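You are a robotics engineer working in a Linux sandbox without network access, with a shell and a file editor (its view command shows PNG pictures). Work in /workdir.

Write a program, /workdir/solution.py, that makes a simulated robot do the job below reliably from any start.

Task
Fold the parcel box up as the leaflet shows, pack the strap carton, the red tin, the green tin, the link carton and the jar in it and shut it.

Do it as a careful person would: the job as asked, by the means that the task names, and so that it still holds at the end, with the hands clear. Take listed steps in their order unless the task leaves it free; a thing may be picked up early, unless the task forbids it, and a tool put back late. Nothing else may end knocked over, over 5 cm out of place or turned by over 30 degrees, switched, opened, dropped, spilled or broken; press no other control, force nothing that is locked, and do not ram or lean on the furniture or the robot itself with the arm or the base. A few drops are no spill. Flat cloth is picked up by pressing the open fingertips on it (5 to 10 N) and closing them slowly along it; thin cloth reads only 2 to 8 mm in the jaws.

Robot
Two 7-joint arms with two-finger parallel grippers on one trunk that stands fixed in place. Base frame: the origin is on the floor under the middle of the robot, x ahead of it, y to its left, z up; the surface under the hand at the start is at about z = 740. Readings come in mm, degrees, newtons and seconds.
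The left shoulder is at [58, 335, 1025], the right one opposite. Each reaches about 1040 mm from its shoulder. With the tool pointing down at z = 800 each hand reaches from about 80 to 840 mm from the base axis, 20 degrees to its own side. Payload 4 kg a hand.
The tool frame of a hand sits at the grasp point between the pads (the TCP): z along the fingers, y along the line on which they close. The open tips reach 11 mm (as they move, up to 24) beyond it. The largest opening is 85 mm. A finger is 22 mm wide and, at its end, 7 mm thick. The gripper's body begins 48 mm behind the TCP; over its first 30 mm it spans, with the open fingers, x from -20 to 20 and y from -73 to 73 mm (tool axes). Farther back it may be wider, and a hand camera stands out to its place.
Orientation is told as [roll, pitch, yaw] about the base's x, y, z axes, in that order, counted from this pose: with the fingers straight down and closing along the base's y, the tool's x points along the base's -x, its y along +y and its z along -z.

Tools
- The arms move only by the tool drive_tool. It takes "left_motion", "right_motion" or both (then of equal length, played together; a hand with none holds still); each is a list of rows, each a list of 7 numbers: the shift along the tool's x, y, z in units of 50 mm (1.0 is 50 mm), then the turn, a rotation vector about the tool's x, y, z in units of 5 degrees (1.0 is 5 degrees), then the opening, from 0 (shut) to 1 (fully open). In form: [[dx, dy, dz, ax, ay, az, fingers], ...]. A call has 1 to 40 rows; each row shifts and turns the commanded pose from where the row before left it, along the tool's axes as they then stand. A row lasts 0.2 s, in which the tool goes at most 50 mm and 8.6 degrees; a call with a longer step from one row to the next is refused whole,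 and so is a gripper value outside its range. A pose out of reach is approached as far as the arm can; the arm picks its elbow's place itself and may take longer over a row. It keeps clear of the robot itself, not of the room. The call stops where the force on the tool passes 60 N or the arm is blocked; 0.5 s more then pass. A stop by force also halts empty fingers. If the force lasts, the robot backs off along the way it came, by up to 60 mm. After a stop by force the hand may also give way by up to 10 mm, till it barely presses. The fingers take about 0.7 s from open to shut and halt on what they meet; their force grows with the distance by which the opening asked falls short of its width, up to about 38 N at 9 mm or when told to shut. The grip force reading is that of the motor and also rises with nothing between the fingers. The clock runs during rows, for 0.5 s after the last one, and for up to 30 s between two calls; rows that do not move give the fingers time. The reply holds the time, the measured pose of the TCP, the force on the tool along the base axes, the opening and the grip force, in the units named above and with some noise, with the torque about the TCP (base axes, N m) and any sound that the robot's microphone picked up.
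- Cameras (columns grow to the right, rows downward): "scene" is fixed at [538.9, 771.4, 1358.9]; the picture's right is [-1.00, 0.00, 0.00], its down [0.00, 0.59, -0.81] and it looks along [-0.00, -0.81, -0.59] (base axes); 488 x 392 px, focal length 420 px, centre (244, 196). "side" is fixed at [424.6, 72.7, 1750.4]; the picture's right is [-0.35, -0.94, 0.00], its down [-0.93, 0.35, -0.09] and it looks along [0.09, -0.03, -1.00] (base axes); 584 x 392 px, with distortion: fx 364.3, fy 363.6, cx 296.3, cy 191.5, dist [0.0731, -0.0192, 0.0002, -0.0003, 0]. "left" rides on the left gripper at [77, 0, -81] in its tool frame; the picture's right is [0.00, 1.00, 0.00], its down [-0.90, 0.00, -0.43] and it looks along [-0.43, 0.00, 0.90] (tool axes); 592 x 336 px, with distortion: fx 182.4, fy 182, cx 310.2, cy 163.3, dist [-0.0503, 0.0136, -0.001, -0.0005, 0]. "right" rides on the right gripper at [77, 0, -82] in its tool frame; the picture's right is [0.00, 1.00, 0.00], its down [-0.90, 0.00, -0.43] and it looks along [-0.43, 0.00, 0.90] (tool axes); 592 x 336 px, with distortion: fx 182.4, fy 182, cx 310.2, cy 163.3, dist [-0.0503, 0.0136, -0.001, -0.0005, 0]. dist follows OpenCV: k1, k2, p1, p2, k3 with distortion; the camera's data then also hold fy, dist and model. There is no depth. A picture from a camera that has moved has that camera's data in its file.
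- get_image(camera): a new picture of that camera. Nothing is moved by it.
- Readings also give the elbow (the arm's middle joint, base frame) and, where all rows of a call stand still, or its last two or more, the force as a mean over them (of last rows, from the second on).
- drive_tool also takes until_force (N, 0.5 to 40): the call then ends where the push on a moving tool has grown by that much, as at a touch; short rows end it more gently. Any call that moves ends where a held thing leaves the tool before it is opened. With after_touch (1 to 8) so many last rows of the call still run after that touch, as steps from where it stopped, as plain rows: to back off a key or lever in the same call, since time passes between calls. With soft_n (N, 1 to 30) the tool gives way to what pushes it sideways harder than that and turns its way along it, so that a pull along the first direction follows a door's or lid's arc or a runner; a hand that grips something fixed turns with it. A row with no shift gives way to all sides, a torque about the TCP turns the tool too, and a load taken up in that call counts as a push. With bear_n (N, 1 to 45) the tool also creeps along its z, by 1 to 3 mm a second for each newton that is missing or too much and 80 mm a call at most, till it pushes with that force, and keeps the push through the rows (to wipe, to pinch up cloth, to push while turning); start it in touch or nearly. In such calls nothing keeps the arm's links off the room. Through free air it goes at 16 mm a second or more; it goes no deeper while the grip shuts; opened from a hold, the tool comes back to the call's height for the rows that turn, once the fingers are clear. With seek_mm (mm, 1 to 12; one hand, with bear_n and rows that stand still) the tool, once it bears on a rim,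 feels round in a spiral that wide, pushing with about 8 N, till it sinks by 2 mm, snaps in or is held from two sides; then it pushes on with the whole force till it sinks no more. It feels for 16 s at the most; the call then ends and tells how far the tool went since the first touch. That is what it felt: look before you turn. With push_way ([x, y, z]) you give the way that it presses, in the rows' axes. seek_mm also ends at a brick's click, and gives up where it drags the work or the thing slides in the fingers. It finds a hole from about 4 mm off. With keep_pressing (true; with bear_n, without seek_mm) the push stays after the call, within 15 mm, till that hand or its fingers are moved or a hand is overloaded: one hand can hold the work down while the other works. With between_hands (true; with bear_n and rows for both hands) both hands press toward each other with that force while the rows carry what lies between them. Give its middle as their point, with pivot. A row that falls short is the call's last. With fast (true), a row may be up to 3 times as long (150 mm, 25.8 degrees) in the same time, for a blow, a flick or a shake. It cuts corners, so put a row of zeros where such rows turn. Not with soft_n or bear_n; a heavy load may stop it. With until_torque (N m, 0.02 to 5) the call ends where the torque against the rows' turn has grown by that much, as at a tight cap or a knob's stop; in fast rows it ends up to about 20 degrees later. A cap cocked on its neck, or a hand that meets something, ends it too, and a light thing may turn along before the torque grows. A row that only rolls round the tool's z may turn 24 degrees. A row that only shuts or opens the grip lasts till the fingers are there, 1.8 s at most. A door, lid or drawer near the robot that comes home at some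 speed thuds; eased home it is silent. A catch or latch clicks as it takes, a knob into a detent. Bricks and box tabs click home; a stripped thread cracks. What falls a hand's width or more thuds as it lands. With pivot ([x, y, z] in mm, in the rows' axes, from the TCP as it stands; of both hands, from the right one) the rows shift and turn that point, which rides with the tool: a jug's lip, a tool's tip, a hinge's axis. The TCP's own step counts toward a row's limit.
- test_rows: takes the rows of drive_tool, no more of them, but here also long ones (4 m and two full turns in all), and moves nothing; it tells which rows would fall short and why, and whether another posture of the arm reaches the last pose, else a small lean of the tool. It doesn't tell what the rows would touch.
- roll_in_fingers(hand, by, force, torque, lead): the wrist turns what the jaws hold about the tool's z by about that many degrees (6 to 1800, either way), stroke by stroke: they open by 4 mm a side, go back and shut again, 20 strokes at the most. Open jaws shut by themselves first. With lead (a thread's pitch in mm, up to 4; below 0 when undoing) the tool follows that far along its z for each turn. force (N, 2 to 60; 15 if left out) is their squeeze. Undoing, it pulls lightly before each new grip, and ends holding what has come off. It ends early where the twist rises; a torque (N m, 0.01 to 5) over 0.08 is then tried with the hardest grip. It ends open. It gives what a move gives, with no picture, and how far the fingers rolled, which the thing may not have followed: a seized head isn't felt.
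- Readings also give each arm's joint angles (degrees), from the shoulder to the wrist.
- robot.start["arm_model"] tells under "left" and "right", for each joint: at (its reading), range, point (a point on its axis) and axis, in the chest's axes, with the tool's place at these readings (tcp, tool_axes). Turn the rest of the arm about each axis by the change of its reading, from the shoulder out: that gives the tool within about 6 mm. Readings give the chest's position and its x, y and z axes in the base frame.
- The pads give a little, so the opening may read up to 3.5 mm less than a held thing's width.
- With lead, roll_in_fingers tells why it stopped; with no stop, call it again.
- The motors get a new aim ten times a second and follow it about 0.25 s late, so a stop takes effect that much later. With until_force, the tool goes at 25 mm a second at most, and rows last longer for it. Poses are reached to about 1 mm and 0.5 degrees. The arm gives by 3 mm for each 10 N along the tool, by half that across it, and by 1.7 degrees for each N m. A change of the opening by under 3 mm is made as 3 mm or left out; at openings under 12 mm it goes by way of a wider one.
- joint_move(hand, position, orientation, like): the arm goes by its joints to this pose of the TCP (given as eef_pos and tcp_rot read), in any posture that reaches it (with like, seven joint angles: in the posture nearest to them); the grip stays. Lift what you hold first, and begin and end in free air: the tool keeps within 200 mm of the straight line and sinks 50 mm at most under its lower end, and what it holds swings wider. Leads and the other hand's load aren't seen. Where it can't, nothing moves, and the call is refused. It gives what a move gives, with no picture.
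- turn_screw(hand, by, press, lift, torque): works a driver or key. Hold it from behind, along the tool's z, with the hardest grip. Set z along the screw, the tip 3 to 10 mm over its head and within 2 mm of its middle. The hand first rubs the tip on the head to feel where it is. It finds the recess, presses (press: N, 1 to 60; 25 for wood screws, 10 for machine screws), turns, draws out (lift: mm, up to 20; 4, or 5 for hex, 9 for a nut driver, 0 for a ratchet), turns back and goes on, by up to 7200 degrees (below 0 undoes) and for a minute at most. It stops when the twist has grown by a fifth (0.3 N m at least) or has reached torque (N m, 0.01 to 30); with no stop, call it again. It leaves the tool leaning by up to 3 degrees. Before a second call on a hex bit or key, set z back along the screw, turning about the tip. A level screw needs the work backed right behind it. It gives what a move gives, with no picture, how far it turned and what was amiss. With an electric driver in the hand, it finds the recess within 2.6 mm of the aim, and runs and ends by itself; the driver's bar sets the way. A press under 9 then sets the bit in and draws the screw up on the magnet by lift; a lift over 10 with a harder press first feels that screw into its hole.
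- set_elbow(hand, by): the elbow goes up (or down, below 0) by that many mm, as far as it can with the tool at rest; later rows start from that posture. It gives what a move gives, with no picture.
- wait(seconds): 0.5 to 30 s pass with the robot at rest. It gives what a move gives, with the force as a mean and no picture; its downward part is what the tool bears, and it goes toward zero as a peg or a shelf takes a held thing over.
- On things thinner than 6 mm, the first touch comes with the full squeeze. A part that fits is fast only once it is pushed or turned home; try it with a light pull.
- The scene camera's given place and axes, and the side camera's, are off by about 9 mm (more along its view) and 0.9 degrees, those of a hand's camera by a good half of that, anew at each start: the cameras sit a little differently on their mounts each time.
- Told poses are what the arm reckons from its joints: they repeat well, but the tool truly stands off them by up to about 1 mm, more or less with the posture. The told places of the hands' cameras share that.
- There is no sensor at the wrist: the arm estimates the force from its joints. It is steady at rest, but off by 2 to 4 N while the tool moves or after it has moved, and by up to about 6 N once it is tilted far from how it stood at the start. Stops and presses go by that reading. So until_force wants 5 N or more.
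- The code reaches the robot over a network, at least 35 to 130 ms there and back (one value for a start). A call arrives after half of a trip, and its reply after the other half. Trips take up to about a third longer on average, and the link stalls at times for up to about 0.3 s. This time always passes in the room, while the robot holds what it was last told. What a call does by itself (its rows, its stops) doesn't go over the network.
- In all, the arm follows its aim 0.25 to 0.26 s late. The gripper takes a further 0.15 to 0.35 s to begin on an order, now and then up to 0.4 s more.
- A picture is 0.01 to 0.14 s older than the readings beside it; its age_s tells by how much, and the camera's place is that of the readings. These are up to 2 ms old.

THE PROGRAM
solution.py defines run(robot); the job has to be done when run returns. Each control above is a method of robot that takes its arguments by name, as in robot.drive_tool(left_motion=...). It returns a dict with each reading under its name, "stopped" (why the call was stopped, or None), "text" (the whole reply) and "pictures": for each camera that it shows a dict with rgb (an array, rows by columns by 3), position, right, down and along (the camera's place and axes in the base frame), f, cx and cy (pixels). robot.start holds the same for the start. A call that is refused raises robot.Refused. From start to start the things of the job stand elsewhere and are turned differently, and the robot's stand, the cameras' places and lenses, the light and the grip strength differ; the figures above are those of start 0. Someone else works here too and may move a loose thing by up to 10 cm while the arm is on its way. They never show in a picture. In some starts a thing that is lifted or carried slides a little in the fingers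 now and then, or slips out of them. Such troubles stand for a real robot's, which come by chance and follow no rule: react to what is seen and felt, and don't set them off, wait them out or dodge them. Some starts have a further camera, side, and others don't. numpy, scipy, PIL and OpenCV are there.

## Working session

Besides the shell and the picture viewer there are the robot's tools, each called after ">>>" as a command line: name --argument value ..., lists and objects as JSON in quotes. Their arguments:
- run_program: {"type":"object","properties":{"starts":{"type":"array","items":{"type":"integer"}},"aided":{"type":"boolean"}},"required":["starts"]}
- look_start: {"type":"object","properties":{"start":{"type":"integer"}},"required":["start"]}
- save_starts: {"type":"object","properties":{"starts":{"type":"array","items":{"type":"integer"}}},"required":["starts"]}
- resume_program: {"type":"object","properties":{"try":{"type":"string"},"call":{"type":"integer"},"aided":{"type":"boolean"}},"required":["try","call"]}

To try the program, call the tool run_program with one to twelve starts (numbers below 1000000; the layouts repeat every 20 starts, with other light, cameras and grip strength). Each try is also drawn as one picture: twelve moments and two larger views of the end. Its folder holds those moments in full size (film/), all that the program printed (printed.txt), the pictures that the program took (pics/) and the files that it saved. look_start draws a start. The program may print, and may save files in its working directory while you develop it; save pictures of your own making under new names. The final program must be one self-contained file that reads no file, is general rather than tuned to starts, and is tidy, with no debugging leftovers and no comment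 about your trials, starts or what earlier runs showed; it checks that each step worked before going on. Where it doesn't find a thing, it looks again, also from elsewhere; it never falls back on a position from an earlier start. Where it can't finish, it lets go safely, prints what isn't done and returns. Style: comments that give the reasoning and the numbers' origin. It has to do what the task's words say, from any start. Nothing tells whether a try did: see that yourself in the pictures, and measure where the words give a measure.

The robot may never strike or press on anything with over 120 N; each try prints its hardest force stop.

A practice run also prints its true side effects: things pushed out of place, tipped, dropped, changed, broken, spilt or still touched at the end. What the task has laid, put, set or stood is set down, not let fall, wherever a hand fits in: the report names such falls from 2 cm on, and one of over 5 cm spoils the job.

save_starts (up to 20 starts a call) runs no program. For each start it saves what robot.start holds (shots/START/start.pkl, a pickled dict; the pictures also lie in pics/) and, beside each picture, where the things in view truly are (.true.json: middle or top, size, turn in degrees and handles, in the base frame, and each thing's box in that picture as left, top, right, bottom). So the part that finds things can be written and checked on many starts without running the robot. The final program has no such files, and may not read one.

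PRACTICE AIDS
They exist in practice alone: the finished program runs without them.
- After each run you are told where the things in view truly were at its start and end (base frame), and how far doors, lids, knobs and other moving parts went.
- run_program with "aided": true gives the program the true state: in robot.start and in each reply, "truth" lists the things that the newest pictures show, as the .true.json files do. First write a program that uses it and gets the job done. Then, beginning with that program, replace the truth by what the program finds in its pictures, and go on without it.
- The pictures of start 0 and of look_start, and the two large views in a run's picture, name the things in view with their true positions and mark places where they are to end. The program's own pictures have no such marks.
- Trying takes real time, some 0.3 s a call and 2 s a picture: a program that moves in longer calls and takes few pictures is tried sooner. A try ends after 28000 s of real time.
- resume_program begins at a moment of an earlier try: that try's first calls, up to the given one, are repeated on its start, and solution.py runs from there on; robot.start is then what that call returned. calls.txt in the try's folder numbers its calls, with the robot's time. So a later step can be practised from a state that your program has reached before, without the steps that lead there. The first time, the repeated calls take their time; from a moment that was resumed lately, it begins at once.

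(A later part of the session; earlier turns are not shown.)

```bash
cd /workdir/w; ls; wc -l p/*.py; diff -rq p p_130; cat mk; cat p/e_fold.py
```

```text
__pycache__
a.png
all_scene0.png
all_scene1.png
all_side0.png
all_side1.png
b.png
build.py
c.png
ck_ajar.pkl
ck_backup.pkl
ck_down.pkl
ck_dragged.pkl
ck_ears.pkl
ck_flap.pkl
ck_front.pkl
ck_front2.pkl
ck_over.pkl
ck_pinched.pkl
ck_rolled.pkl
ck_sides.pkl
ck_tucked.pkl
ck_up.pkl
ck_upright.pkl
ck_wings.pkl
cov.pkl
cov.py
cs.py
dev.py
dv.py
e1.py
ed.py
ex.py
gd.py
grip.png
jarset.pkl
jarset.py
jj.py
js.py
jt.pkl
jt.py
jt2.py
jt3.pkl
jt3.py
jv.py
lg
lifts.py
lp
lq
lt
mk
mont.py
ortho.npy
ortho.py
outl.py
ov.py
p
p_085
p_110
p_116
p_130
q18.pkl
rb.py
rect.py
sc.py
show.py
sol.py
t.py
t2.py
t3.py
t4.py
t5.py
t6.py
t7.py
t8.py
tb.py
tc.py
truth17.pkl
up.py
x50.py
  148 p/a_model.py
  230 p/b_vision.py
  171 p/c_rig.py
  196 p/c_things.py
  216 p/d_job.py
  419 p/e_fold.py
  449 p/f_pack.py
 1829 total
Files p/e_fold.py and p_130/e_fold.py differ
#!/bin/bash
# mk [run ckN [extra python line]] : writes the dev stub
ck=None; pre="j.survey(),"
if [ -n "$1" ]; then ck="'$(ls -d /workdir/runs/$1*)/ck$2.pkl'"; pre=""; grep "^STEP $2 " $(ls -d /workdir/runs/$1*)/log.txt; fi
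python3 /workdir/w/build.py
cat > /workdir/solution.py <<F
import sys; sys.path.insert(0,'/workdir/w')
from dv import *
import dv
def run(robot):
    j=make(robot,Packer,$ck)
    $3
    guard(j,lambda:(${pre}j.fold(),j.pack()))
F


# ---------------------------------------------------------------------------------------------
# Folding.
# ---------------------------------------------------------------------------------------------
# A crease that is held at an angle for 6 s comes to rest at 0.6 of it.
SETTLE, KEEP = 6.5, 0.6
GIVE = 9.0                               # arms and card give: a crease bends that much less than asked
HALF_X, HALF_Y = 11.0, 7.0               # the shut fingertips' half size along the tool's x and y
STIFFNESS = 3.0                          # N for each mm that the tool is asked into a thing


def lowest(pose):
    """How far the fingertips' lowest corner lies under their middle."""
    return HALF_X * abs(pose.axes[2, 0]) + (HALF_Y + pose.gap / 2) * abs(pose.axes[2, 1])


def standing(pose):
    """The pose raised so that its lowest corner is where its middle was."""
    return pose.but(Z * lowest(pose))


class Folder(Eyes):
    """The steps of the leaflet."""

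    drawn = 0.0

    def attempt(self, what, step, *arguments, tries=TRIES):
        """Runs a step until it reports that it worked. After a hitch the box is looked at afresh."""
        self.doubts, self.outlooks, lost = {}, across(20), False
        for number in range(tries):
            try:
                if lost:
                    self.locate()
                    lost = False
                if step(*arguments, number):
                    return
            except (Hitch, self.rig.robot.Refused) as hitch:
                print(f"{what}: {hitch}")
                lost = True
        raise Hitch(f"{what} did not work")

    def begin(self, frame, waiting):
        """Takes the working hand to where it waits, clear of the place that the other will hold."""
        self.withdraw(frame.other)
        self.travel(frame.hand, waiting)

    def hold(self, hand, pose, force, bias=(0, 0, 0), height=None):
        """Sets a hand on the card and presses."""
        self.travel(hand, standing(pose).but(Z * 5), height)
        self.press(hand, pose, force, bias)

    def press(self, hand, pose, force, bias):
        """bias loads the hand against the push that is to come."""
        pose = standing(pose)
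        self.rig.move(hand, pose.but(-Z * force / STIFFNESS), step=3, still=3)
        # A leaning hand is softer, so the rest of the way goes by the force that the first part gave.
        scale = force / max(self.rig.force(hand)[2], force / 2)
        self.rig.move(hand, pose.but(bias - Z * scale * force / STIFFNESS), step=3, still=2)
        if self.rig.force(hand)[2] < 0.4 * force:
            raise Hitch("the holding hand found nothing to press on")
        self.drawn = float(np.linalg.norm(bias))     # till that push comes, the card has gone along

    def reaching_lean(self, frame, x, y):
        """The least lean toward its own side with which a hand reaches a spot on the table."""
        return next((tilt for tilt in range(0, 22, 2)
                     if self.rig.span(frame.hand, frame.pose(x, y, 0, 0, (tilt, 0))) < FARTHEST), 22)

    def pusher(self, frame, crease, outward, lean=0.0, flank=False):
        """Poses of the shut fingers by where their face is: how far out from a crease, and how high.

        The face is a finger's back, which takes least room but has a ledge 6 mm from the tip, or
        else the flat flank. The fingers lean in a little, so that this face meets the table.
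        """
        camera = outward if flank else 0 if outward % 180 else frame.ahead

        def at(out, z):
            x, y, _ = np.array([*crease, 0]) + level(outward) * (out + (HALF_X if flank else HALF_Y))
            return standing(frame.pose(x, y, z, camera, (1, outward + 180), (lean, 0)))
        return at

    def lift_edge(self, hand, at, depth, way, push, number):
        """Lifts a flat panel's edge along a way, given as (out, z, share of the push), and lets it down again.

        No finger gets under 3 mm card, but friction lifts an edge that is pushed inward, with push N.
        Tells whether the edge was still felt at the top.
        """
        outward, start = at(1, 0).tip - at(0, 0).tip, depth + self.drawn + 6 + 3 * (number % 3)
        self.travel(hand, at(start + 2, 6))
        self.rig.move(hand, at(start, -5), step=3, still=1)
        self.rig.move(hand, at(depth - 12, -5), step=4, still=2)
        preload = 12 * float(np.clip((push + 2 * number) / max(self.rig.force(hand) @ outward, 1), 1, push / 11))
        self.rig.move(hand, at(depth - preload, -4), step=4, still=1)
        self.rig.move(hand, *[at(out - preload * share, z) for out, z, share in way], step=4.5, still=1)
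        felt = self.rig.lag(hand) @ outward > 2.5
        self.rig.wait(4)
        top = way[-1][1]
        self.rig.move(hand, at(depth - 6, top + 4), at(depth + 14, top - 4), step=10)
        return felt

    def bend_panel(self, hand, at, depth, angle):
        """Gets under a panel that stands off the table, bends it to an angle and lets it set."""
        arm, scale = 0.72 * depth, depth / WALL
        self.rig.move(hand, at(depth + 8, 5), step=12)
        self.rig.move(hand, at(depth - 2, 6), at(30.5 * scale, 17 * scale), at(15.5 * scale, 25 * scale),
                      *[at(arm * cosd(a) - 1.5 * sind(a), 1.5 + arm * sind(a) + 1.5 * cosd(a))
                        for a in np.linspace(90, angle, 6)], step=4.5)
        self.rig.wait(SETTLE)
        self.rig.move(hand, at(0, depth), at(20, depth + 15), step=10)

    def crease(self, hand, name, at, depth, angle, number):
        """Folds a side, a wing or the flap while the other hand holds."""
        self.doubts[name] = (0, 120)
        if self.box.angles.get(name, 0) < 15:
            # Lifted to about 50 degrees, it springs back to about 25. The flap has the longest crease.
            self.lift_edge(hand, at, depth, [(depth * cosd(a), 0.3 + (depth - 7) * sind(a) + min(a / 3, 2), 1 - a / 120)
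                                             for a in range(4, 49, 4)], 24 if name == "flap" else 19, number)
        else:
            self.travel(hand, at(depth + 8, depth))
        self.bend_panel(hand, at, depth, angle)
        self.box.angles[name] = KEEP * (angle - GIVE)

    def freest(self, frame, spots):
        """The first of some spots for the fingers that has room around it, else the one with most."""
        room = self.room.clearance([frame.point(*spot) for spot in spots])
        return spots[int(np.argmax(np.minimum(room, 30)))]

    @staticmethod
    def two_fingers(frame, x, y):
        """The other hand presses with two fingertips, so that the card can't turn, leaning out of the way."""
        return frame.pose(x, y, CARD, 0, (25, 180), gap=51)

    def fold_side(self, side, number):
        """Beyond about 140 degrees the ears meet the flat walls and bend back, so the side stops there."""
        if number:                                   # something may have been put in the fingers' way
            self.map_room()
        frame, name = Frame(self.box, side), ("side", side)
        _, y = self.freest(frame, [(165, y) for y in (0, -15, 15, -30, 30, -45, 45)])
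        self.begin(frame, frame.pose(175, y, 130, frame.ahead))
        self.hold(frame.other, self.two_fingers(frame, -45, y), 34)
        self.crease(frame.hand, name, self.pusher(frame, (SIDE_X, y), 0), WALL, 160, number)
        self.doubts.update({(ear, side): (-45, 6) for ear in ("front ear", "back ear")})
        self.locate()
        return self.box.angles[name] > 75

    def fold_ears(self, side, number):
        """The ears stand upright on the side; the fingers sweep each of them round, inward.

        They push low down and flat on: higher up they would tip the side in and jam the ear on the card.
        """
        frame = Frame(self.box, side)
        names = {-1: ("front ear", side), 1: ("back ear", side)}
        self.doubts = {**{name: (-45, 120) for name in names.values()}, ("side", side): (60, 105)}
        self.begin(frame, frame.pose(175, 0, 130, frame.ahead))
        self.hold(frame.other, self.two_fingers(frame, -45, 0), 34)
        for end, name in names.items():
            now = self.box.angles.get(name, 0)
            if now > 70:
                continue

            def at(a, z=8.0):
                along, behind = np.array([-sind(a), end * cosd(a)]), np.array([cosd(a), end * sind(a)])
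                x, y = [SIDE_X, end * EAR_Y] + 36 * along + (HALF_X + CARD / 2) * behind
                return frame.pose(x, y, z, end * max(a, 0) + 180 * (end * sind(frame.ahead) < 0))
            first = min(now, -15) - 25               # the side's fold leaves the ears bent outward
            self.travel(frame.hand, at(first, 60), 70)
            self.descend(frame.hand, at(first))
            self.rig.move(frame.hand, *[at(a) for a in np.linspace(first, 145, 20)], step=9)
            self.rig.wait(SETTLE)
            self.rig.move(frame.hand, *[at(a) for a in range(130, 69, -15)], at(70, 70), step=12)
            self.box.angles[name] = 87
        # The ears' sweep leaves the side leaning out; it stays where it is pushed, within a few degrees.
        square = self.pusher(frame, (SIDE_X, 0), 0)
        self.travel(frame.hand, square(25, 28), 70)
        self.rig.move(frame.hand, square(-0.5, 28), step=4, still=4)
        self.rig.move(frame.hand, square(25, 28), step=12)
        self.locate()
        return min(self.box.angles[name] for name in names.values()) > 65

    def plan_slide(self, ideal, spots, supported):
        """The best place near the ideal x to which the box slides without touching anything.

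        spots need room for the fingers there, and the supported points must be on the table.
        """
        box, room = self.box, self.room
        rim = box.carry(RIM_PANEL, RIM_PLACE)
        rim = box.local(rim[rim[:, 2] < self.table + 30][::3])
        askew = wrap(2 * (box.yaw + 90)) / 2
        options = []
        for turn in np.linspace(0, -askew, 1 + int(abs(askew) / 4)):
            for dx in range(-200, 201, 10):
                for dy in range(-140, 141, 20):
                    goal = box.but(shift=(dx, dy), turn=turn)
                    cost = (abs(goal.origin[0] - ideal) + 0.5 * abs(goal.origin[1]) + 3 * abs(askew + turn)
                            + 0.15 * np.hypot(dx, dy) + 20 * bool(dx or dy or turn)
                            + 20 * max(0, 15 - room.inside(goal.world([*supported, *spots])).min())
                            + 10 * max(0, 30 - room.clearance(goal.world(spots)).min())
                            + 2 * max(0, 35 - room.clearance(goal.world(rim)).min()))
                    options.append((cost, dx, dy, turn))
        # What already lies close to the card may stay so, but mustn't come closer.
        least = np.minimum(room.clearance(box.world(rim)) - 2, 8)
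        for _, dx, dy, turn in sorted(options):
            way = [box.but(shift=(dx * t, dy * t), turn=turn * t).world(rim) for t in np.linspace(1, 0, 12, False)]
            if all(np.all(room.clearance(points) >= least) for points in way):
                return box.but(shift=(dx, dy), turn=turn)
        return box

    def slide(self, ideal, spots, supported):
        """Takes the box by a side wall and slides it to where the next steps are in reach."""
        self.map_room()
        goal = self.plan_slide(ideal, np.array(spots, float), np.array(supported, float))
        start, turn = self.box, goal.yaw - self.box.yaw
        if np.linalg.norm(goal.origin - start.origin) < 5 and abs(turn) < 2:
            return True

        def frame(hand, t):
            return Frame.of(start.but(shift=(goal.origin - start.origin) * t, turn=turn * t), hand)

        def merit(hand, y):
            """The outer finger needs room all the way; the hand on the box's side reaches best."""
            room = self.room.clearance([frame(hand, t).point(SIDE_X + 20, y) for t in np.linspace(0, 1, 12)])
            return min(room.min(), 26) + 0.02 * (SIGN[hand] * (start.origin[1] + goal.origin[1]) / 2 - abs(y - 10))
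        hand, y = max(((hand, y) for hand in HANDS for y in (10, -20, 35)), key=lambda choice: merit(*choice))

        def grip(t, z=22.0, gap=0.0):
            return frame(hand, t).pose(SIDE_X, y, z, frame(hand, t).ahead, gap=gap)
        self.withdraw(OTHER[hand])
        self.travel(hand, grip(0, 60, 36))
        self.descend(hand, grip(0, gap=36))
        self.rig.move(hand, grip(0), still=4)
        self.rig.move(hand, *[grip(t) for t in np.linspace(0.2, 1, 5)], step=10, still=1)
        self.rig.move(hand, grip(1, gap=30), still=4)
        self.box = goal
        self.locate()
        return np.linalg.norm(self.box.origin - goal.origin) < 20

    def facing(self):
        """Whether the front wall is toward the robot."""
        return sind(self.box.yaw) < 0

    def place_for_front(self, number):
        return self.slide(440 if self.facing() else 490, [(0, -182, 0)],
                          [(x, y, 0) for x in (-80, 80) for y in (-145, 110)]) or number

    def place_for_lid(self, number):
        return self.slide(410 if self.facing() else 560, [(-153, 189, 0), (153, 189, 0), (-40, 292, 0), (40, 292, 0)],
                          [(x, y, 0) for x in (-100, 100) for y in (-60, 260)]) or number

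    def roll_front(self, frame):
        """Rolls the front wall, its top and the inner wall over the ears, and stays on the inner wall."""
        hand, lean = frame.hand, self.reaching_lean(frame, 0, -180)
        at = self.pusher(frame, (0, -BASE_Y), 270, lean, flank=True)
        self.begin(frame, at(105, 130))
        self.hold(frame.other, frame.pose(-15, 52, CARD, -30, (30, 150)), 30, -10 * level(frame.way(90)))
        if self.box.angles.get("front", 0) < 25:
            # A first lift curls the card, so that its edge then meets the fingers 15 mm from their tip.
            curl = [(90, 12, 1), (86, 26, 1), (79, 34, 0.8), (71, 41, 0.7)]
            if not any(self.lift_edge(hand, at, -FRONT_EDGE - BASE_Y, curl, 19, number) for number in range(3)):
                raise Hitch("the card's edge did not come up")
            self.rig.move(hand, at(98, 1), step=12)
            # The edge then rides on the fingers' face, up and over. Pushed lower down, the front
            # wall would go past upright and lever the sides apart.
            way = [at(88 * cosd(a) - 12, 88 * sind(a) - 4.5 - a / 12) for a in np.linspace(4, 75, 13)]
            way += [at(-8, 78), at(-26, 76), at(-40, 64)]
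        else:
            # Once it has been rolled and let go, it stays curled, with its edge some 65 mm up.
            self.travel(hand, at(75, 50))
            way = [at(35, 58), at(10, 64), at(-12, 64), at(-30, 58)]
        self.rig.move(hand, *way, standing(frame.pose(0, -33, 47, 270, (max(12, lean), 0))), step=5)
        here = self.rig.aim[frame.other]
        self.rig.move(frame.other, here.but(8 * level(frame.way(90)) - 14 * here.axes[:, 2]), step=20)
        self.rig.move(frame.other, here.but(-60 * level(frame.way(0)) + 120 * Z))

    def lock_front(self, frame):
        """One hand squeezes both walls together, which sets the tabs over their slots; the other presses."""
        def pinch(y, z, gap):
            return frame.pose(-62, y, z, 180, (12, 180), gap=gap)

        def finger(x, y, z):
            return frame.pose(x, y, z, 270, (12, 0))
        # The inner finger first comes down close to the fold, which squares the narrow top and pushes
        # the ears down. Else the inner wall would bend over them and leave the tabs too high.
        self.travel(frame.other, pinch(-65.5, 62, 23))
        self.rig.move(frame.other, pinch(-65.5, 36, 23), step=3, still=2)
        self.rig.move(frame.hand, finger(0, -28, 36), finger(0, -26, 19), step=4)
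        # The squeeze needs the lever of the wall's edge, and follows that edge down its arc.
        self.rig.move(frame.other, pinch(-62, 50, 30), pinch(-53, 50, 54), pinch(-53, 20, 54), step=8)
        self.rig.move(frame.other, pinch(-56, 14, 43), pinch(-59, 9, 32), pinch(-61, 8, 25), step=2, still=1)
        # The tabs may dig into the base on their way. With the base held down, the rising grip draws them clear.
        self.rig.move(frame.hand, finger(0, -22, 12), finger(0, -22, -9), step=6)
        self.rig.move(frame.other, pinch(-64, 9, 14), pinch(-65, 9, 0), step=2, still=4)
        for z in (14, 19, 24, 29):
            if self.rig.gap(frame.other) > 12.5:
                self.rig.move(frame.other, pinch(-65, z, 0), step=2, still=5)
        self.rig.move(frame.other, pinch(-65, 9, 0), step=3)
        self.rig.move(frame.hand, finger(0, -24, 80), finger(35, -64, 80), step=15)
        self.hold(frame.hand, finger(35, -64, 47), 35, height=80)
        self.rig.move(frame.other, pinch(-65, 2, 0), step=3)
        self.rig.move(frame.other, pinch(-65, 9, 40), still=5)
        self.rig.move(frame.other, pinch(-65, 110, 40))

    def fold_front(self, number):
        if number and self.box.angles.get("front", 0) < 25:
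            self.place_for_front(number)
        frame = Frame.of(self.box, self.nearer_hand(-120))
        self.doubts = {"front": (0, 90)}
        pressed = self.box.angles.get("front", 0) > 80
        if pressed:                                  # it stands, but a tab has not been heard to take
            self.withdraw(frame.other)
            for x in (58, -58):
                self.hold(frame.hand, frame.pose(x, -64, 46, 0), 38, height=70)
                self.lift(frame.hand)
        else:
            self.rig.clicks = 0
            self.roll_front(frame)
            self.lock_front(frame)
            self.box.angles["front"] = 90 if self.rig.clicks else 50
        self.locate()
        return self.box.angles["front"] > 80 and (self.rig.clicks >= 2 or pressed)

    def lid_frame(self):
        """The frame of the hand that is nearer to the flap, and where along the flap it works."""
        frame = Frame.of(self.box, self.nearer_hand(FLAP_Y))
        x = next((x for x in (0, 20, 40) if not self.reaching_lean(frame, x, 292)), 55)
        return frame, x, self.reaching_lean(frame, x, 292)

    def raise_back(self, number):
        """Lifts the flat lid by its far edge and pushes it upright. The back wall's crease has the longest lever."""
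        if number:
            self.place_for_lid(number)
        frame, x, lean = self.lid_frame()
        at, depth = self.pusher(frame, (x, BASE_Y), 90, lean, flank=True), FLAP_Y + TUCK - BASE_Y
        self.begin(frame, at(depth + 7, 130))
        self.hold(frame.other, frame.pose(x - 10, -25, CARD, 0, (25, 180)), 30, 5 * level(frame.way(90)))
        self.doubts, self.ceiling = {"back": (0, 90), "lid": (-9, 45), "flap": (-9, 45)}, 215.0
        self.lift_edge(frame.hand, at, depth, [(depth * cosd(a), (depth - 12) * sind(a), max(1 - a / 60, 0))
                                               for a in range(2, 99, 4)], 11, number)
        self.box.angles["back"] = 42
        self.locate()
        return self.box.angles["back"] > 35

    def fold_on_lid(self, frame, pose, force, bias, *crease):
        """The other hand lays the lid on the table for a fold. The light box rocks up meanwhile, and then back."""
        out = frame.local(pose.tip)[1] + pose.gap / 2 + HALF_Y - BASE_Y
        arc = [standing(pose).but(out * ((cosd(a) - 1) * level(frame.way(90)) + sind(a) * Z))
               for a in np.linspace(self.box.angles["back"] + self.box.angles["lid"] + 10, 3, 9)]
        self.travel(frame.other, arc[0])
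        self.rig.move(frame.other, *arc, step=10)
        self.press(frame.other, pose, force, bias)
        self.crease(frame.hand, *crease)
        self.rig.move(frame.hand, self.rig.aim[frame.hand].but(z=self.table + 130))
        self.rig.move(frame.other, *arc[::-1], step=10)
        self.doubts.update(back=(15, 60), lid=(-9, 30))
        self.locate()

    def fold_wing(self, side, number):
        if number:
            self.place_for_lid(number)
        frame, name = Frame(self.box, side), ("wing", side)
        self.outlooks = across(100)
        _, y = self.freest(frame, [(153, y) for y in (189, 178, 200, 168, 210)])
        self.begin(frame, frame.pose(165, y, 130, frame.ahead))
        self.fold_on_lid(frame, self.two_fingers(frame, -30, y), 34, 5 * level(frame.way(0)),
                         name, self.pusher(frame, (WING_X, y), 0), TUCK, 162 + 3 * number, number)
        return self.box.angles[name] > 84

    def fold_flap(self, number):
        """The flap is left short of square: its spring against the front wall keeps the lid shut."""
        if number:
            self.place_for_lid(number)
        frame, x, lean = self.lid_frame()
        at = self.pusher(frame, (x, FLAP_Y), 90, lean, flank=True)
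        self.outlooks = across(20)
        self.begin(frame, at(TUCK + 7, 130))
        self.fold_on_lid(frame, frame.pose(x - 10, 145, CARD, 20, (30, 200)), 42, 8 * level(frame.way(90)),
                         "flap", at, TUCK, 114 + 2 * number, number)
        return self.box.angles["flap"] > 58

    def hold_corner(self, frame):
        """The other hand presses on a front corner, where the lid and its wings pass it."""
        self.hold(frame.other, frame.pose(-110, -61, 40.5, 180, (20, 180)), 22)

    @staticmethod
    def on_lid(back, lid, out=LID):
        """y and z of the point on the lid's outer face that lies out mm from its crease."""
        both = back + lid
        return (BASE_Y + WALL * cosd(back) + out * cosd(both) + CARD / 2 * sind(both),
                CARD / 2 + WALL * sind(back) + out * sind(both) - CARD / 2 * cosd(both))

    def swing_lid(self, frame, x, lean, lid):
        """Pushes the back wall upright and the lid on to an angle, lets both set and eases off."""
        def at(y, z):
            # The camera's side of the fingers is straight for 70 mm, so the lid's edge slides along it.
            return frame.pose(x, y + HALF_X, z, 90, (1.5, 270), (lean, 0))
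        now = self.box.angles["back"], self.box.angles["lid"]
        y, z = self.on_lid(*now)
        self.travel(frame.hand, at(min(y + 28, 252), max(z - 40, 8)))
        # The fingers rise faster than the lid's edge: friction then pulls the lid straight, not crooked.
        way = [at(y, z - below) for back, below in zip(np.linspace(now[0], 90, 7), np.linspace(36, 10, 7))
               for y, z in [self.on_lid(back, now[1] + 6)] if z - below > 8]
        over = [at(*self.on_lid(90, a, 116)) for a in (25, 45, lid) if now[1] + 10 < a <= lid]
        self.rig.move(frame.hand, *way, *over, step=8)
        self.rig.wait(SETTLE)
        self.box.angles.update(back=KEEP * 90, lid=KEEP * lid)
        away = [at(*self.on_lid(back, KEEP * lid, 116)) for back in (85, 70, 55, 42)]
        self.rig.move(frame.hand, *over[-2::-1], *away, away[-1].but(z=self.table + self.ceiling), step=10)

    def fold(self):
        for side in SIDES:
            self.attempt("folding a side", self.fold_side, side)
        for side in SIDES[::-1]:
            self.attempt("folding two ears", self.fold_ears, side)
        self.attempt("sliding the box", self.place_for_front)
        self.attempt("folding the front", self.fold_front)
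        self.attempt("sliding the box", self.place_for_lid)
        self.attempt("raising the back wall", self.raise_back)
        for side in SIDES:
            self.attempt("folding a wing", self.fold_wing, side)
        self.attempt("folding the flap", self.fold_flap)
```

```bash
cd /workdir/w; diff p_130/e_fold.py p/e_fold.py; cat p/a_model.py p/c_rig.py
```

```text
49c49,54
<         """Sets a hand on the card and presses. bias loads it against the push that is to come."""
---
>         """Sets a hand on the card and presses."""
>         self.travel(hand, standing(pose).but(Z * 5), height)
>         self.press(hand, pose, force, bias)
> 
>     def press(self, hand, pose, force, bias):
>         """bias loads the hand against the push that is to come."""
51d55
<         self.travel(hand, pose.but(Z * 5), height)
124c128,129
<     def hold_across(self, frame, x, y, bias=0.0):
---
>     @staticmethod
>     def two_fingers(frame, x, y):
126c131
<         self.hold(frame.other, frame.pose(x, y, CARD, 0, (25, 180), gap=51), 34, bias * level(frame.way(0)))
---
>         return frame.pose(x, y, CARD, 0, (25, 180), gap=51)
135c140
<         self.hold_across(frame, -45, y)
---
>         self.hold(frame.other, self.two_fingers(frame, -45, y), 34)
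150c155
<         self.hold_across(frame, -45, 0)
---
>         self.hold(frame.other, self.two_fingers(frame, -45, 0), 34)
315a321,355
>     def lid_frame(self):
>         """The frame of the hand that is nearer to the flap, and where along the flap it works."""
>         frame = Frame.of(self.box, self.nearer_hand(FLAP_Y))
>         x = next((x for x in (0, 20, 40) if not self.reaching_lean(frame, x, 292)), 55)
>         return frame, x, self.reaching_lean(frame, x, 292)
> 
>     def raise_back(self, number):
>         """Lifts the flat lid by its far edge and pushes it upright. The back wall's crease has the longest lever."""
>         if number:
>             self.place_for_lid(number)
>         frame, x, lean = self.lid_frame()
>         at, depth = self.pusher(frame, (x, BASE_Y), 90, lean, flank=True), FLAP_Y + TUCK - BASE_Y
>         self.begin(frame, at(depth + 7, 130))
>         self.hold(frame.other, frame.pose(x - 10, -25, CARD, 0, (25, 180)), 30, 5 * level(frame.way(90)))
>         self.doubts, self.ceiling = {"back": (0, 90), "lid": (-9, 45), "flap": (-9, 45)}, 215.0
>         self.lift_edge(frame.hand, at, depth, [(depth * cosd(a), (depth - 12) * sind(a), max(1 - a / 60, 0))
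>                                                for a in range(2, 99, 4)], 11, number)
>         self.box.angles["back"] = 42
>         self.locate()
>         return self.box.angles["back"] > 35
> 
>     def fold_on_lid(self, frame, pose, force, bias, *crease):
>         """The other hand lays the lid on the table for a fold. The light box rocks up meanwhile, and then back."""
>         out = frame.local(pose.tip)[1] + pose.gap / 2 + HALF_Y - BASE_Y
>         arc = [standing(pose).but(out * ((cosd(a) - 1) * level(frame.way(90)) + sind(a) * Z))
>                for a in np.linspace(self.box.angles["back"] + self.box.angles["lid"] + 10, 3, 9)]
>         self.travel(frame.other, arc[0])
>         self.rig.move(frame.other, *arc, step=10)
>         self.press(frame.other, pose, force, bias)
>         self.crease(frame.hand, *crease)
>         self.rig.move(frame.hand, self.rig.aim[frame.hand].but(z=self.table + 130))
>         self.rig.move(frame.other, *arc[::-1], step=10)
>         self.doubts.update(back=(15, 60), lid=(-9, 30))
>         self.locate()
> 
320c360
<         self.outlooks = across(150)
---
>         self.outlooks = across(100)
323,325c363,364
<         self.hold_across(frame, -30, y, 5)
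<         self.crease(frame.hand, name, self.pusher(frame, (WING_X, y), 0), TUCK, 162 + 3 * number, number)
<         self.locate()
---
>         self.fold_on_lid(frame, self.two_fingers(frame, -30, y), 34, 5 * level(frame.way(0)),
>                          name, self.pusher(frame, (WING_X, y), 0), TUCK, 162 + 3 * number, number)
328,333d366
<     def lid_frame(self):
<         """The frame of the hand that is nearer to the flap, and where along the flap it works."""
<         frame = Frame.of(self.box, self.nearer_hand(FLAP_Y))
<         x = next((x for x in (0, 20, 40) if not self.reaching_lean(frame, x, 292)), 55)
<         return frame, x, self.reaching_lean(frame, x, 292)
< 
340c373
<         self.outlooks = across(FLAP_Y + 60 * sind(self.box.yaw))     # the camera then stands over the crease
---
>         self.outlooks = across(20)
342,344c375,376
<         self.hold(frame.other, frame.pose(x - 10, 145, CARD, 20, (30, 200)), 42, 8 * level(frame.way(90)))
<         self.crease(frame.hand, "flap", at, TUCK, 114 + 2 * number, number)
<         self.locate()
---
>         self.fold_on_lid(frame, frame.pose(x - 10, 145, CARD, 20, (30, 200)), 42, 8 * level(frame.way(90)),
>                          "flap", at, TUCK, 114 + 2 * number, number)
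347,354d378
<     def hold_front(self, frame):
<         """The other hand grips the front wall, so that the box can neither turn nor tip."""
<         grip = frame.pose(-55, -65.5, 18, 180, (12, 180))
<         self.travel(frame.other, grip.but(Z * 44, gap=36))
<         self.descend(frame.other, grip.but(gap=36))
<         self.rig.move(frame.other, grip, still=5)
<         self.rig.move(frame.other, grip.but(-3 * Z))
< 
384,407d407
<     def raise_back(self, number):
<         """Lifts the lid by its flap, which creases the back wall, then pushes that wall upright."""
<         self.doubts = {"back": (0, 90), "lid": (-9, 60)}
<         frame, x, lean = self.lid_frame()
<         self.begin(frame, frame.pose(x, FLAP_Y, self.ceiling, 0, (lean, 0)))
<         self.hold_front(frame)
<         self.ceiling = 215.0
<         if self.box.angles.get("back", 0) < 12:
<             def pinch(a, gap, out=0.0, up=0.0):
<                 y, z = self.on_lid(a, 0)
<                 return frame.pose(x, y + out, z + 14 + up, 0, (a / 3, 270), (lean, 0), gap=gap)
<             self.travel(frame.hand, pinch(0, 46, 4, 40))
<             self.descend(frame.hand, pinch(0, 46, 4))
<             self.rig.move(frame.hand, pinch(0, 0), still=4)
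<             self.rig.move(frame.hand, *[pinch(a, 0) for a in range(5, 46, 5)], step=10)
<             self.rig.wait(SETTLE)
<             self.rig.move(frame.hand, *[pinch(a, 0) for a in (38, 31, 24)], step=10)
<             self.rig.move(frame.hand, pinch(24, 46), still=4)
<             self.rig.move(frame.hand, pinch(24, 46, 4, 60), step=15)
<             self.box.angles.update(back=18, lid=0)
<         self.swing_lid(frame, x, lean, 0)
<         self.locate()
<         return self.box.angles["back"] > 35
< 
415a416
>         self.attempt("raising the back wall", self.raise_back)
419d419
<         self.attempt("raising the back wall", self.raise_back)
"""Fold the parcel box, pack the five things and shut the lid.

One hand holds the light card down while the other bends a panel with its shut fingertips.
The hand cameras are calibrated on the flat blank; after that a model of the card, fitted to
its outline against the table, tells where the box is and how far each crease stands.
Units: mm, degrees, newtons.
"""
import re
from itertools import product

import cv2
import numpy as np
from scipy.ndimage import binary_fill_holes, map_coordinates
from scipy.spatial.transform import Rotation

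X, Y, Z = np.eye(3)
HANDS = ("left", "right")
OTHER = {"left": "right", "right": "left"}
SIGN = {"left": 1, "right": -1}          # the sign of y on a hand's own side


class Hitch(Exception):
    """A step did not go as it should."""


def sind(a):
    return np.sin(np.radians(a))


def cosd(a):
    return np.cos(np.radians(a))


def wrap(a):
    return (a + 180.0) % 360.0 - 180.0


def heading(v):
    return float(np.degrees(np.arctan2(v[1], v[0])))


def level(a):
    """The horizontal unit vector of a heading."""
    return np.array([cosd(a), sind(a), 0.0])


def turned(axis, a):
    return Rotation.from_rotvec(np.radians(a) * np.asarray(axis, float)).as_matrix()


# ---------------------------------------------------------------------------------------------
# The card. Box frame: origin under the middle of the base, x along the long side, y toward the
# lid. The figures are the blank's cutting pattern, as measured in hand camera pictures.
# ---------------------------------------------------------------------------------------------
CARD = 3.0                               # thickness; the creases lie at half of it
WALL = 43.0                              # from crease to edge or crease, for all four walls
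SIDE_X, EAR_Y, BASE_Y = 106.5, 65.7, 69.0
WING_X, FLAP_Y, TUCK = 102.0, 240.0, 35.0    # TUCK: the depth of the wings and the flap
LID = FLAP_Y - BASE_Y - WALL
FRONT_EDGE = -159.7


def _pattern():
    """name: (parent, a point of its crease, the way from the crease to its edge, outline)."""
    def whole(half):
        return half + [(-x, y) for x, y in half[::-1]]
    cut = {
        "base": (None, (0, 0), (0, 1), whole([(SIDE_X, -BASE_Y), (SIDE_X, BASE_Y)])),
        "front": ("base", (0, -BASE_Y), (0, -1), whole([(108, -112), (108, -BASE_Y)])),
        "top": ("front", (0, -112), (0, -1), whole([(104, -119), (104, -112)])),
        "inner": ("top", (0, -119), (0, -1), whole([(100.7, FRONT_EDGE), (103.7, -119)])),
        "back": ("base", (0, BASE_Y), (0, 1), whole([(SIDE_X, BASE_Y), (SIDE_X, 112)])),
        "lid": ("back", (0, 112), (0, 1), whole([(WING_X, 112), (WING_X, FLAP_Y)])),
        "flap": ("lid", (0, FLAP_Y), (0, 1), whole([(96.5, FLAP_Y), (85.5, 275.3)])),
    }
    for s in (-1, 1):
        for name, parent, crease, way, outline in (
            ("side", "base", (SIDE_X, 0), (1, 0), [(SIDE_X, -66), (149.5, -66), (149.5, 66), (SIDE_X, 66)]),
            ("front ear", ("side", s), (0, -EAR_Y), (0, -1),
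             [(110, -66), (147.7, -66), (147.7, -100.5), (138, -120.8), (110, -120.8)]),
            ("back ear", ("side", s), (0, EAR_Y), (0, 1),
             [(110, 66), (147.7, 66), (147.7, 97), (137.5, 116.5), (110, 116.5)]),
            ("wing", "lid", (WING_X, 0), (1, 0),
             [(WING_X, 119), (108, 120.2), (113.8, 123.4), (123.3, 132.8), (130.5, 143.5), (137, 158),
              (137, 221), (WING_X, 235)]),
            ("tab", "inner", (0, 0), (0, -1), [(41, FRONT_EDGE), (76, FRONT_EDGE), (76, -162.7), (41, -162.7)]),
        ):
            cut[name, s] = (parent, (s * crease[0], crease[1]), (s * way[0], way[1]),
                            [(s * x, y) for x, y in outline])
    return cut


PATTERN = _pattern()


def _rim():
    """Points every 5 mm along all outlines: their panel, place and the edge's direction."""
    panel, place, along = [], [], []
    for i, (_, _, _, outline) in enumerate(PATTERN.values()):
        for a, b in zip(np.array(outline, float), np.roll(outline, -1, 0)):
            length = np.linalg.norm(b - a)
            for t in np.arange(3.5, length - 3, 5.0):
                panel.append(i)
                place.append([*(a + (b - a) * t / length), 0])
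                along.append([*(b - a) / length, 0])
    return np.array(panel), np.array(place), np.array(along)


RIM_PANEL, RIM_PLACE, RIM_ALONG = _rim()


class Box:
    """Where the card lies, and the angle of each crease (0 is flat, 90 is square)."""

    def __init__(self, origin, yaw, angles=()):
        self.origin, self.yaw, self.angles = np.array(origin, float), float(yaw), dict(angles)

    def but(self, angles=(), shift=(0, 0), turn=0.0):
        return Box(self.origin + [*shift[:2], 0], self.yaw + turn, {**self.angles, **dict(angles)})

    def world(self, point):
        return self.origin + np.asarray(point, float) @ turned(Z, self.yaw).T

    def local(self, point):
        return (np.asarray(point, float) - self.origin) @ turned(Z, self.yaw)

    def panels(self):
        """For each panel the turn and shift that take its flat place to its true one."""
        placed = {None: (turned(Z, self.yaw), self.origin)}
        for name, (parent, crease, way, _) in PATTERN.items():
            R, t = placed[parent]
            # The three creases of the rolled front spring back about alike, so one angle serves them.
            if angle := self.angles.get("front" if name in ("top", "inner") else name):
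                fold = turned((way[1], -way[0], 0), angle)
                pivot = np.array([*crease, CARD / 2])
                R, t = R @ fold, t + R @ (pivot - fold @ pivot)
            placed[name] = (R, t)
        return [placed[name] for name in PATTERN]

    def solids(self):
        """The corners of each panel, on both of its faces."""
        return [np.array([(x, y, z) for x, y in outline for z in (0, CARD)]) @ R.T + t
                for (R, t), (_, _, _, outline) in zip(self.panels(), PATTERN.values())]

    def carry(self, panel, flat, shift=1):
        """Points of the flat blank, each on its panel, in the base frame (directions: shift=0)."""
        R, t = (np.array(part) for part in zip(*self.panels()))
        return np.einsum("nij,nj->ni", R[panel], flat) + shift * t[panel]


# ---------------------------------------------------------------------------------------------
# The arms.
# ---------------------------------------------------------------------------------------------
DOWN = np.diag([-1.0, 1.0, -1.0])        # the tool's axes at roll, pitch and yaw 0
STROKE = 85.3                            # the jaws' largest opening
CAMERA_OUT, CAMERA_UP = 77.0, 105.0      # the hand camera, from the shut fingertips
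WRIST = 309.5                            # from the TCP back to the wrist, by the arm model
NEAREST, FARTHEST = 262.0, 712.0         # shoulder to wrist; the elbow's ends are at 243 and 735


def tip_length(gap):
    """How far the fingertips lie beyond the TCP: they swing on links, from 24 mm shut to 11 open."""
    return 24.1 - 0.535 * (65.9 - np.sqrt(66.6 ** 2 - (9.6 + gap / 2) ** 2))


class Pose:
    """A hand by the middle of its fingertips, the heading of its camera, its lean and its gap.

    lean is a horizontal vector: the way in which the tool's top leans, and by how many degrees.
    """

    def __init__(self, tip, camera, lean=(0, 0, 0), gap=0.0):
        self.tip, self.camera, self.gap = np.array(tip, float), float(camera), float(gap)
        self.lean = np.array([lean[0], lean[1], 0.0])
        self.axes = turned(np.cross(Z, self.lean), 1.0) @ turned(Z, camera + 180) @ DOWN
        self.tcp = self.tip - self.axes[:, 2] * tip_length(self.gap)

    @classmethod
    def of(cls, tcp, axes, gap):
        up = -axes[:, 2]
        lean = level(heading(up)) * np.degrees(np.arccos(np.clip(up[2], -1, 1)))
        camera = heading(turned(np.cross(Z, lean), -1.0) @ axes[:, 0])
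        return cls(tcp - up * tip_length(gap), camera, lean, gap)

    def but(self, shift=(0, 0, 0), z=None, **changes):
        tip = self.tip + shift
        if z is not None:
            tip[2] = z
        return Pose(**{"tip": tip, "camera": self.camera, "lean": self.lean, "gap": self.gap, **changes})

    def opened(self, gap):
        """The same place of the hand, with another gap."""
        return Pose.of(self.tcp, self.axes, gap)

    @property
    def wrist(self):
        return self.tcp - self.axes[:, 2] * WRIST


class Rig:
    """Turns way points into rows. It keeps the commanded poses, since rows count from those."""

    def __init__(self, robot):
        self.robot, self.last, self.clicks = robot, robot.start, 0
        chest, axes = np.array(self.last["chest position"]), np.array(self.last["chest axes"])
        self.shoulder = {h: chest + np.array(self.last["arm_model"][h]["point"][1]) @ axes for h in HANDS}
        self.aim = {h: self.pose(h, min(self.gap(h), STROKE)) for h in HANDS}

    def gap(self, hand):
        return max(float(self.last[hand + "_finger_gap"]), 0.0)

    def pose(self, hand, gap=None):
        """The measured pose, with the tips where they are at the given gap (else the one asked)."""
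        axes = Rotation.from_euler("xyz", self.last[hand + "_tcp_rot"], degrees=True).as_matrix() @ DOWN
        return Pose.of(np.array(self.last[hand + "_eef_pos"], float), axes, self.aim[hand].gap if gap is None else gap)

    def lag(self, hand):
        """How far the hand stands off its commanded pose: a finer sense of touch than the force."""
        return self.pose(hand).tip - self.aim[hand].tip

    def force(self, hand):
        return np.array(self.last.get(hand + "_mean force", self.last[hand + "_ft_force"]), float)

    def span(self, hand, pose):
        return float(np.linalg.norm(pose.wrist - self.shoulder[hand]))

    def in_reach(self, hand, pose):
        """The pose, moved level toward the shoulder or away from it if the elbow's range asks for that."""
        outward = level(heading(pose.wrist - self.shoulder[hand]))
        for _ in range(150):
            span = self.span(hand, pose)
            if NEAREST <= span <= FARTHEST:
                break
            pose = pose.but(np.sign(NEAREST - span) * 3 * outward)
        return pose

    def drift(self, hand):
        """How far the elbow is beside the line from shoulder to wrist, and the first joint turned off it.

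        Left alone, both grow with the hand's turns, till the elbow meets a wall or the joint its end.
        """
        arm = heading(self.aim[hand].wrist - self.shoulder[hand])
        aside = (np.array(self.last[hand + "_elbow"]) - self.shoulder[hand]) @ level(arm + 90)
        return abs(aside), abs(self.last[hand + "_joint angles"][0] + SIGN[hand] * arm)

    def set_posture(self, hand):
        """Undoes the drift by a move of the joints. The tool may swing out, so it needs room."""
        pose, (aside, twist) = self.aim[hand], self.drift(hand)
        arm = heading(pose.wrist - self.shoulder[hand])
        if aside > 60 or twist > 45:
            self.last = self.robot.joint_move(
                hand=hand, position=pose.tcp.tolist(),
                orientation=Rotation.from_matrix(pose.axes @ DOWN).as_euler("xyz", degrees=True).tolist(),
                like=[-SIGN[hand] * arm, 15, 0, 105, 0, 60, -SIGN[hand] * wrap(pose.camera - arm)])
            self.aim[hand] = self.pose(hand)

    def wait(self, seconds):
        self.last = self.robot.wait(seconds=seconds)

    def move(self, hand, *way, step=40.0, still=0, laden=False, **options):
        """Takes a hand through way points, in rows of at most step mm and 8 degrees.

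        A stop or a pose out of reach raises Hitch, except for a stop that the options ask for.
        """
        rows, ends, now = [], [], self.aim[hand]
        for goal in way:
            turn = Rotation.from_matrix(now.axes.T @ goal.axes).as_rotvec(degrees=True)
            count = int(max(np.linalg.norm(goal.tcp - now.tcp) / step, np.linalg.norm(turn) / 8)) + 1
            for k in range(count):
                shift = (goal.tcp - now.tcp) @ now.axes @ turned(turn, k / count) / count
                rows.append([*map(float, shift / 50), *map(float, turn / count / 5),
                             float(np.clip(goal.gap / STROKE, 0, 1))])
            ends.append(len(rows))
            now = goal
        rows += [[0.0] * 6 + rows[-1][6:]] * still
        other = OTHER[hand]
        for first in range(0, len(rows), 40):
            part, holding, push = rows[first:first + 40], self.aim[other], np.linalg.norm(self.force(other))
            self.last = self.robot.drive_tool(**{hand + "_motion": part}, **options)
            text = self.last["text"]
            self.clicks += text.count("click")
            stop = self.last["stopped"] or ("out of reach" in text and "a pose is out of reach")
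            if not stop:
                continue
            # The robot then counts on from where the hand is. Where it does so for the other too,
            # that one no longer presses.
            row = min(int(found[1]), len(part)) if (found := re.search(r"stopped in row (\d+)", text)) else len(part)
            self.aim[hand] = self.pose(hand, part[row - 1][6] * STROKE)
            if other + " hand" in stop or push > max(12, 2 * np.linalg.norm(self.last[other + "_ft_force"])):
                self.aim[other] = self.pose(other)
            if "until_force" in options and "as much as was asked" in stop:
                return
            if laden or "left the tool" not in stop:
                raise Hitch(stop)
            # Card that had touched both fingers was taken for a load; both hands just go on.
            if self.aim[other] is not holding:
                self.move(other, holding, step=4, still=1)
            rest = [goal for goal, end in zip(way, ends) if end >= first + row] or way[-1:]
            return self.move(hand, *rest, step=step, still=still, **options)
        self.aim[hand] = now

    def fly(self, hand, goal, height, **options):
        """Takes a hand up to a height, over, and down to a goal.

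        The wrist's roll ends where the camera would face the arm's own elbow, so the hand turns
        the way round that doesn't pass there.
        """
        if self.drift(hand)[0] > 80:
            self.last = self.robot.set_elbow(hand=hand, by=300)      # at its highest it is over that line
        start = self.aim[hand]
        roll = -SIGN[hand] * self.last[hand + "_joint angles"][6]
        arm = [heading(pose.wrist - self.shoulder[hand]) - 8 * SIGN[hand] for pose in (start, goal)]
        first = arm[0] + roll + wrap(start.camera - arm[0] - roll)
        last = arm[1] + wrap(goal.camera - arm[1])
        a, b = (pose.but(z=max(pose.tip[2], height)) for pose in (start, goal))
        count = int(max(abs(last - first) / 60, np.linalg.norm(b.tip - a.tip) / 120)) + 1
        way = [Pose(a.tip + (b.tip - a.tip) * t, first + (last - first) * t, a.lean + (b.lean - a.lean) * t,
                    b.gap if t else a.gap) for t in np.linspace(0, 1, count + 1)]
        self.move(hand, *[self.in_reach(hand, pose) for pose in way], goal, **options)
```

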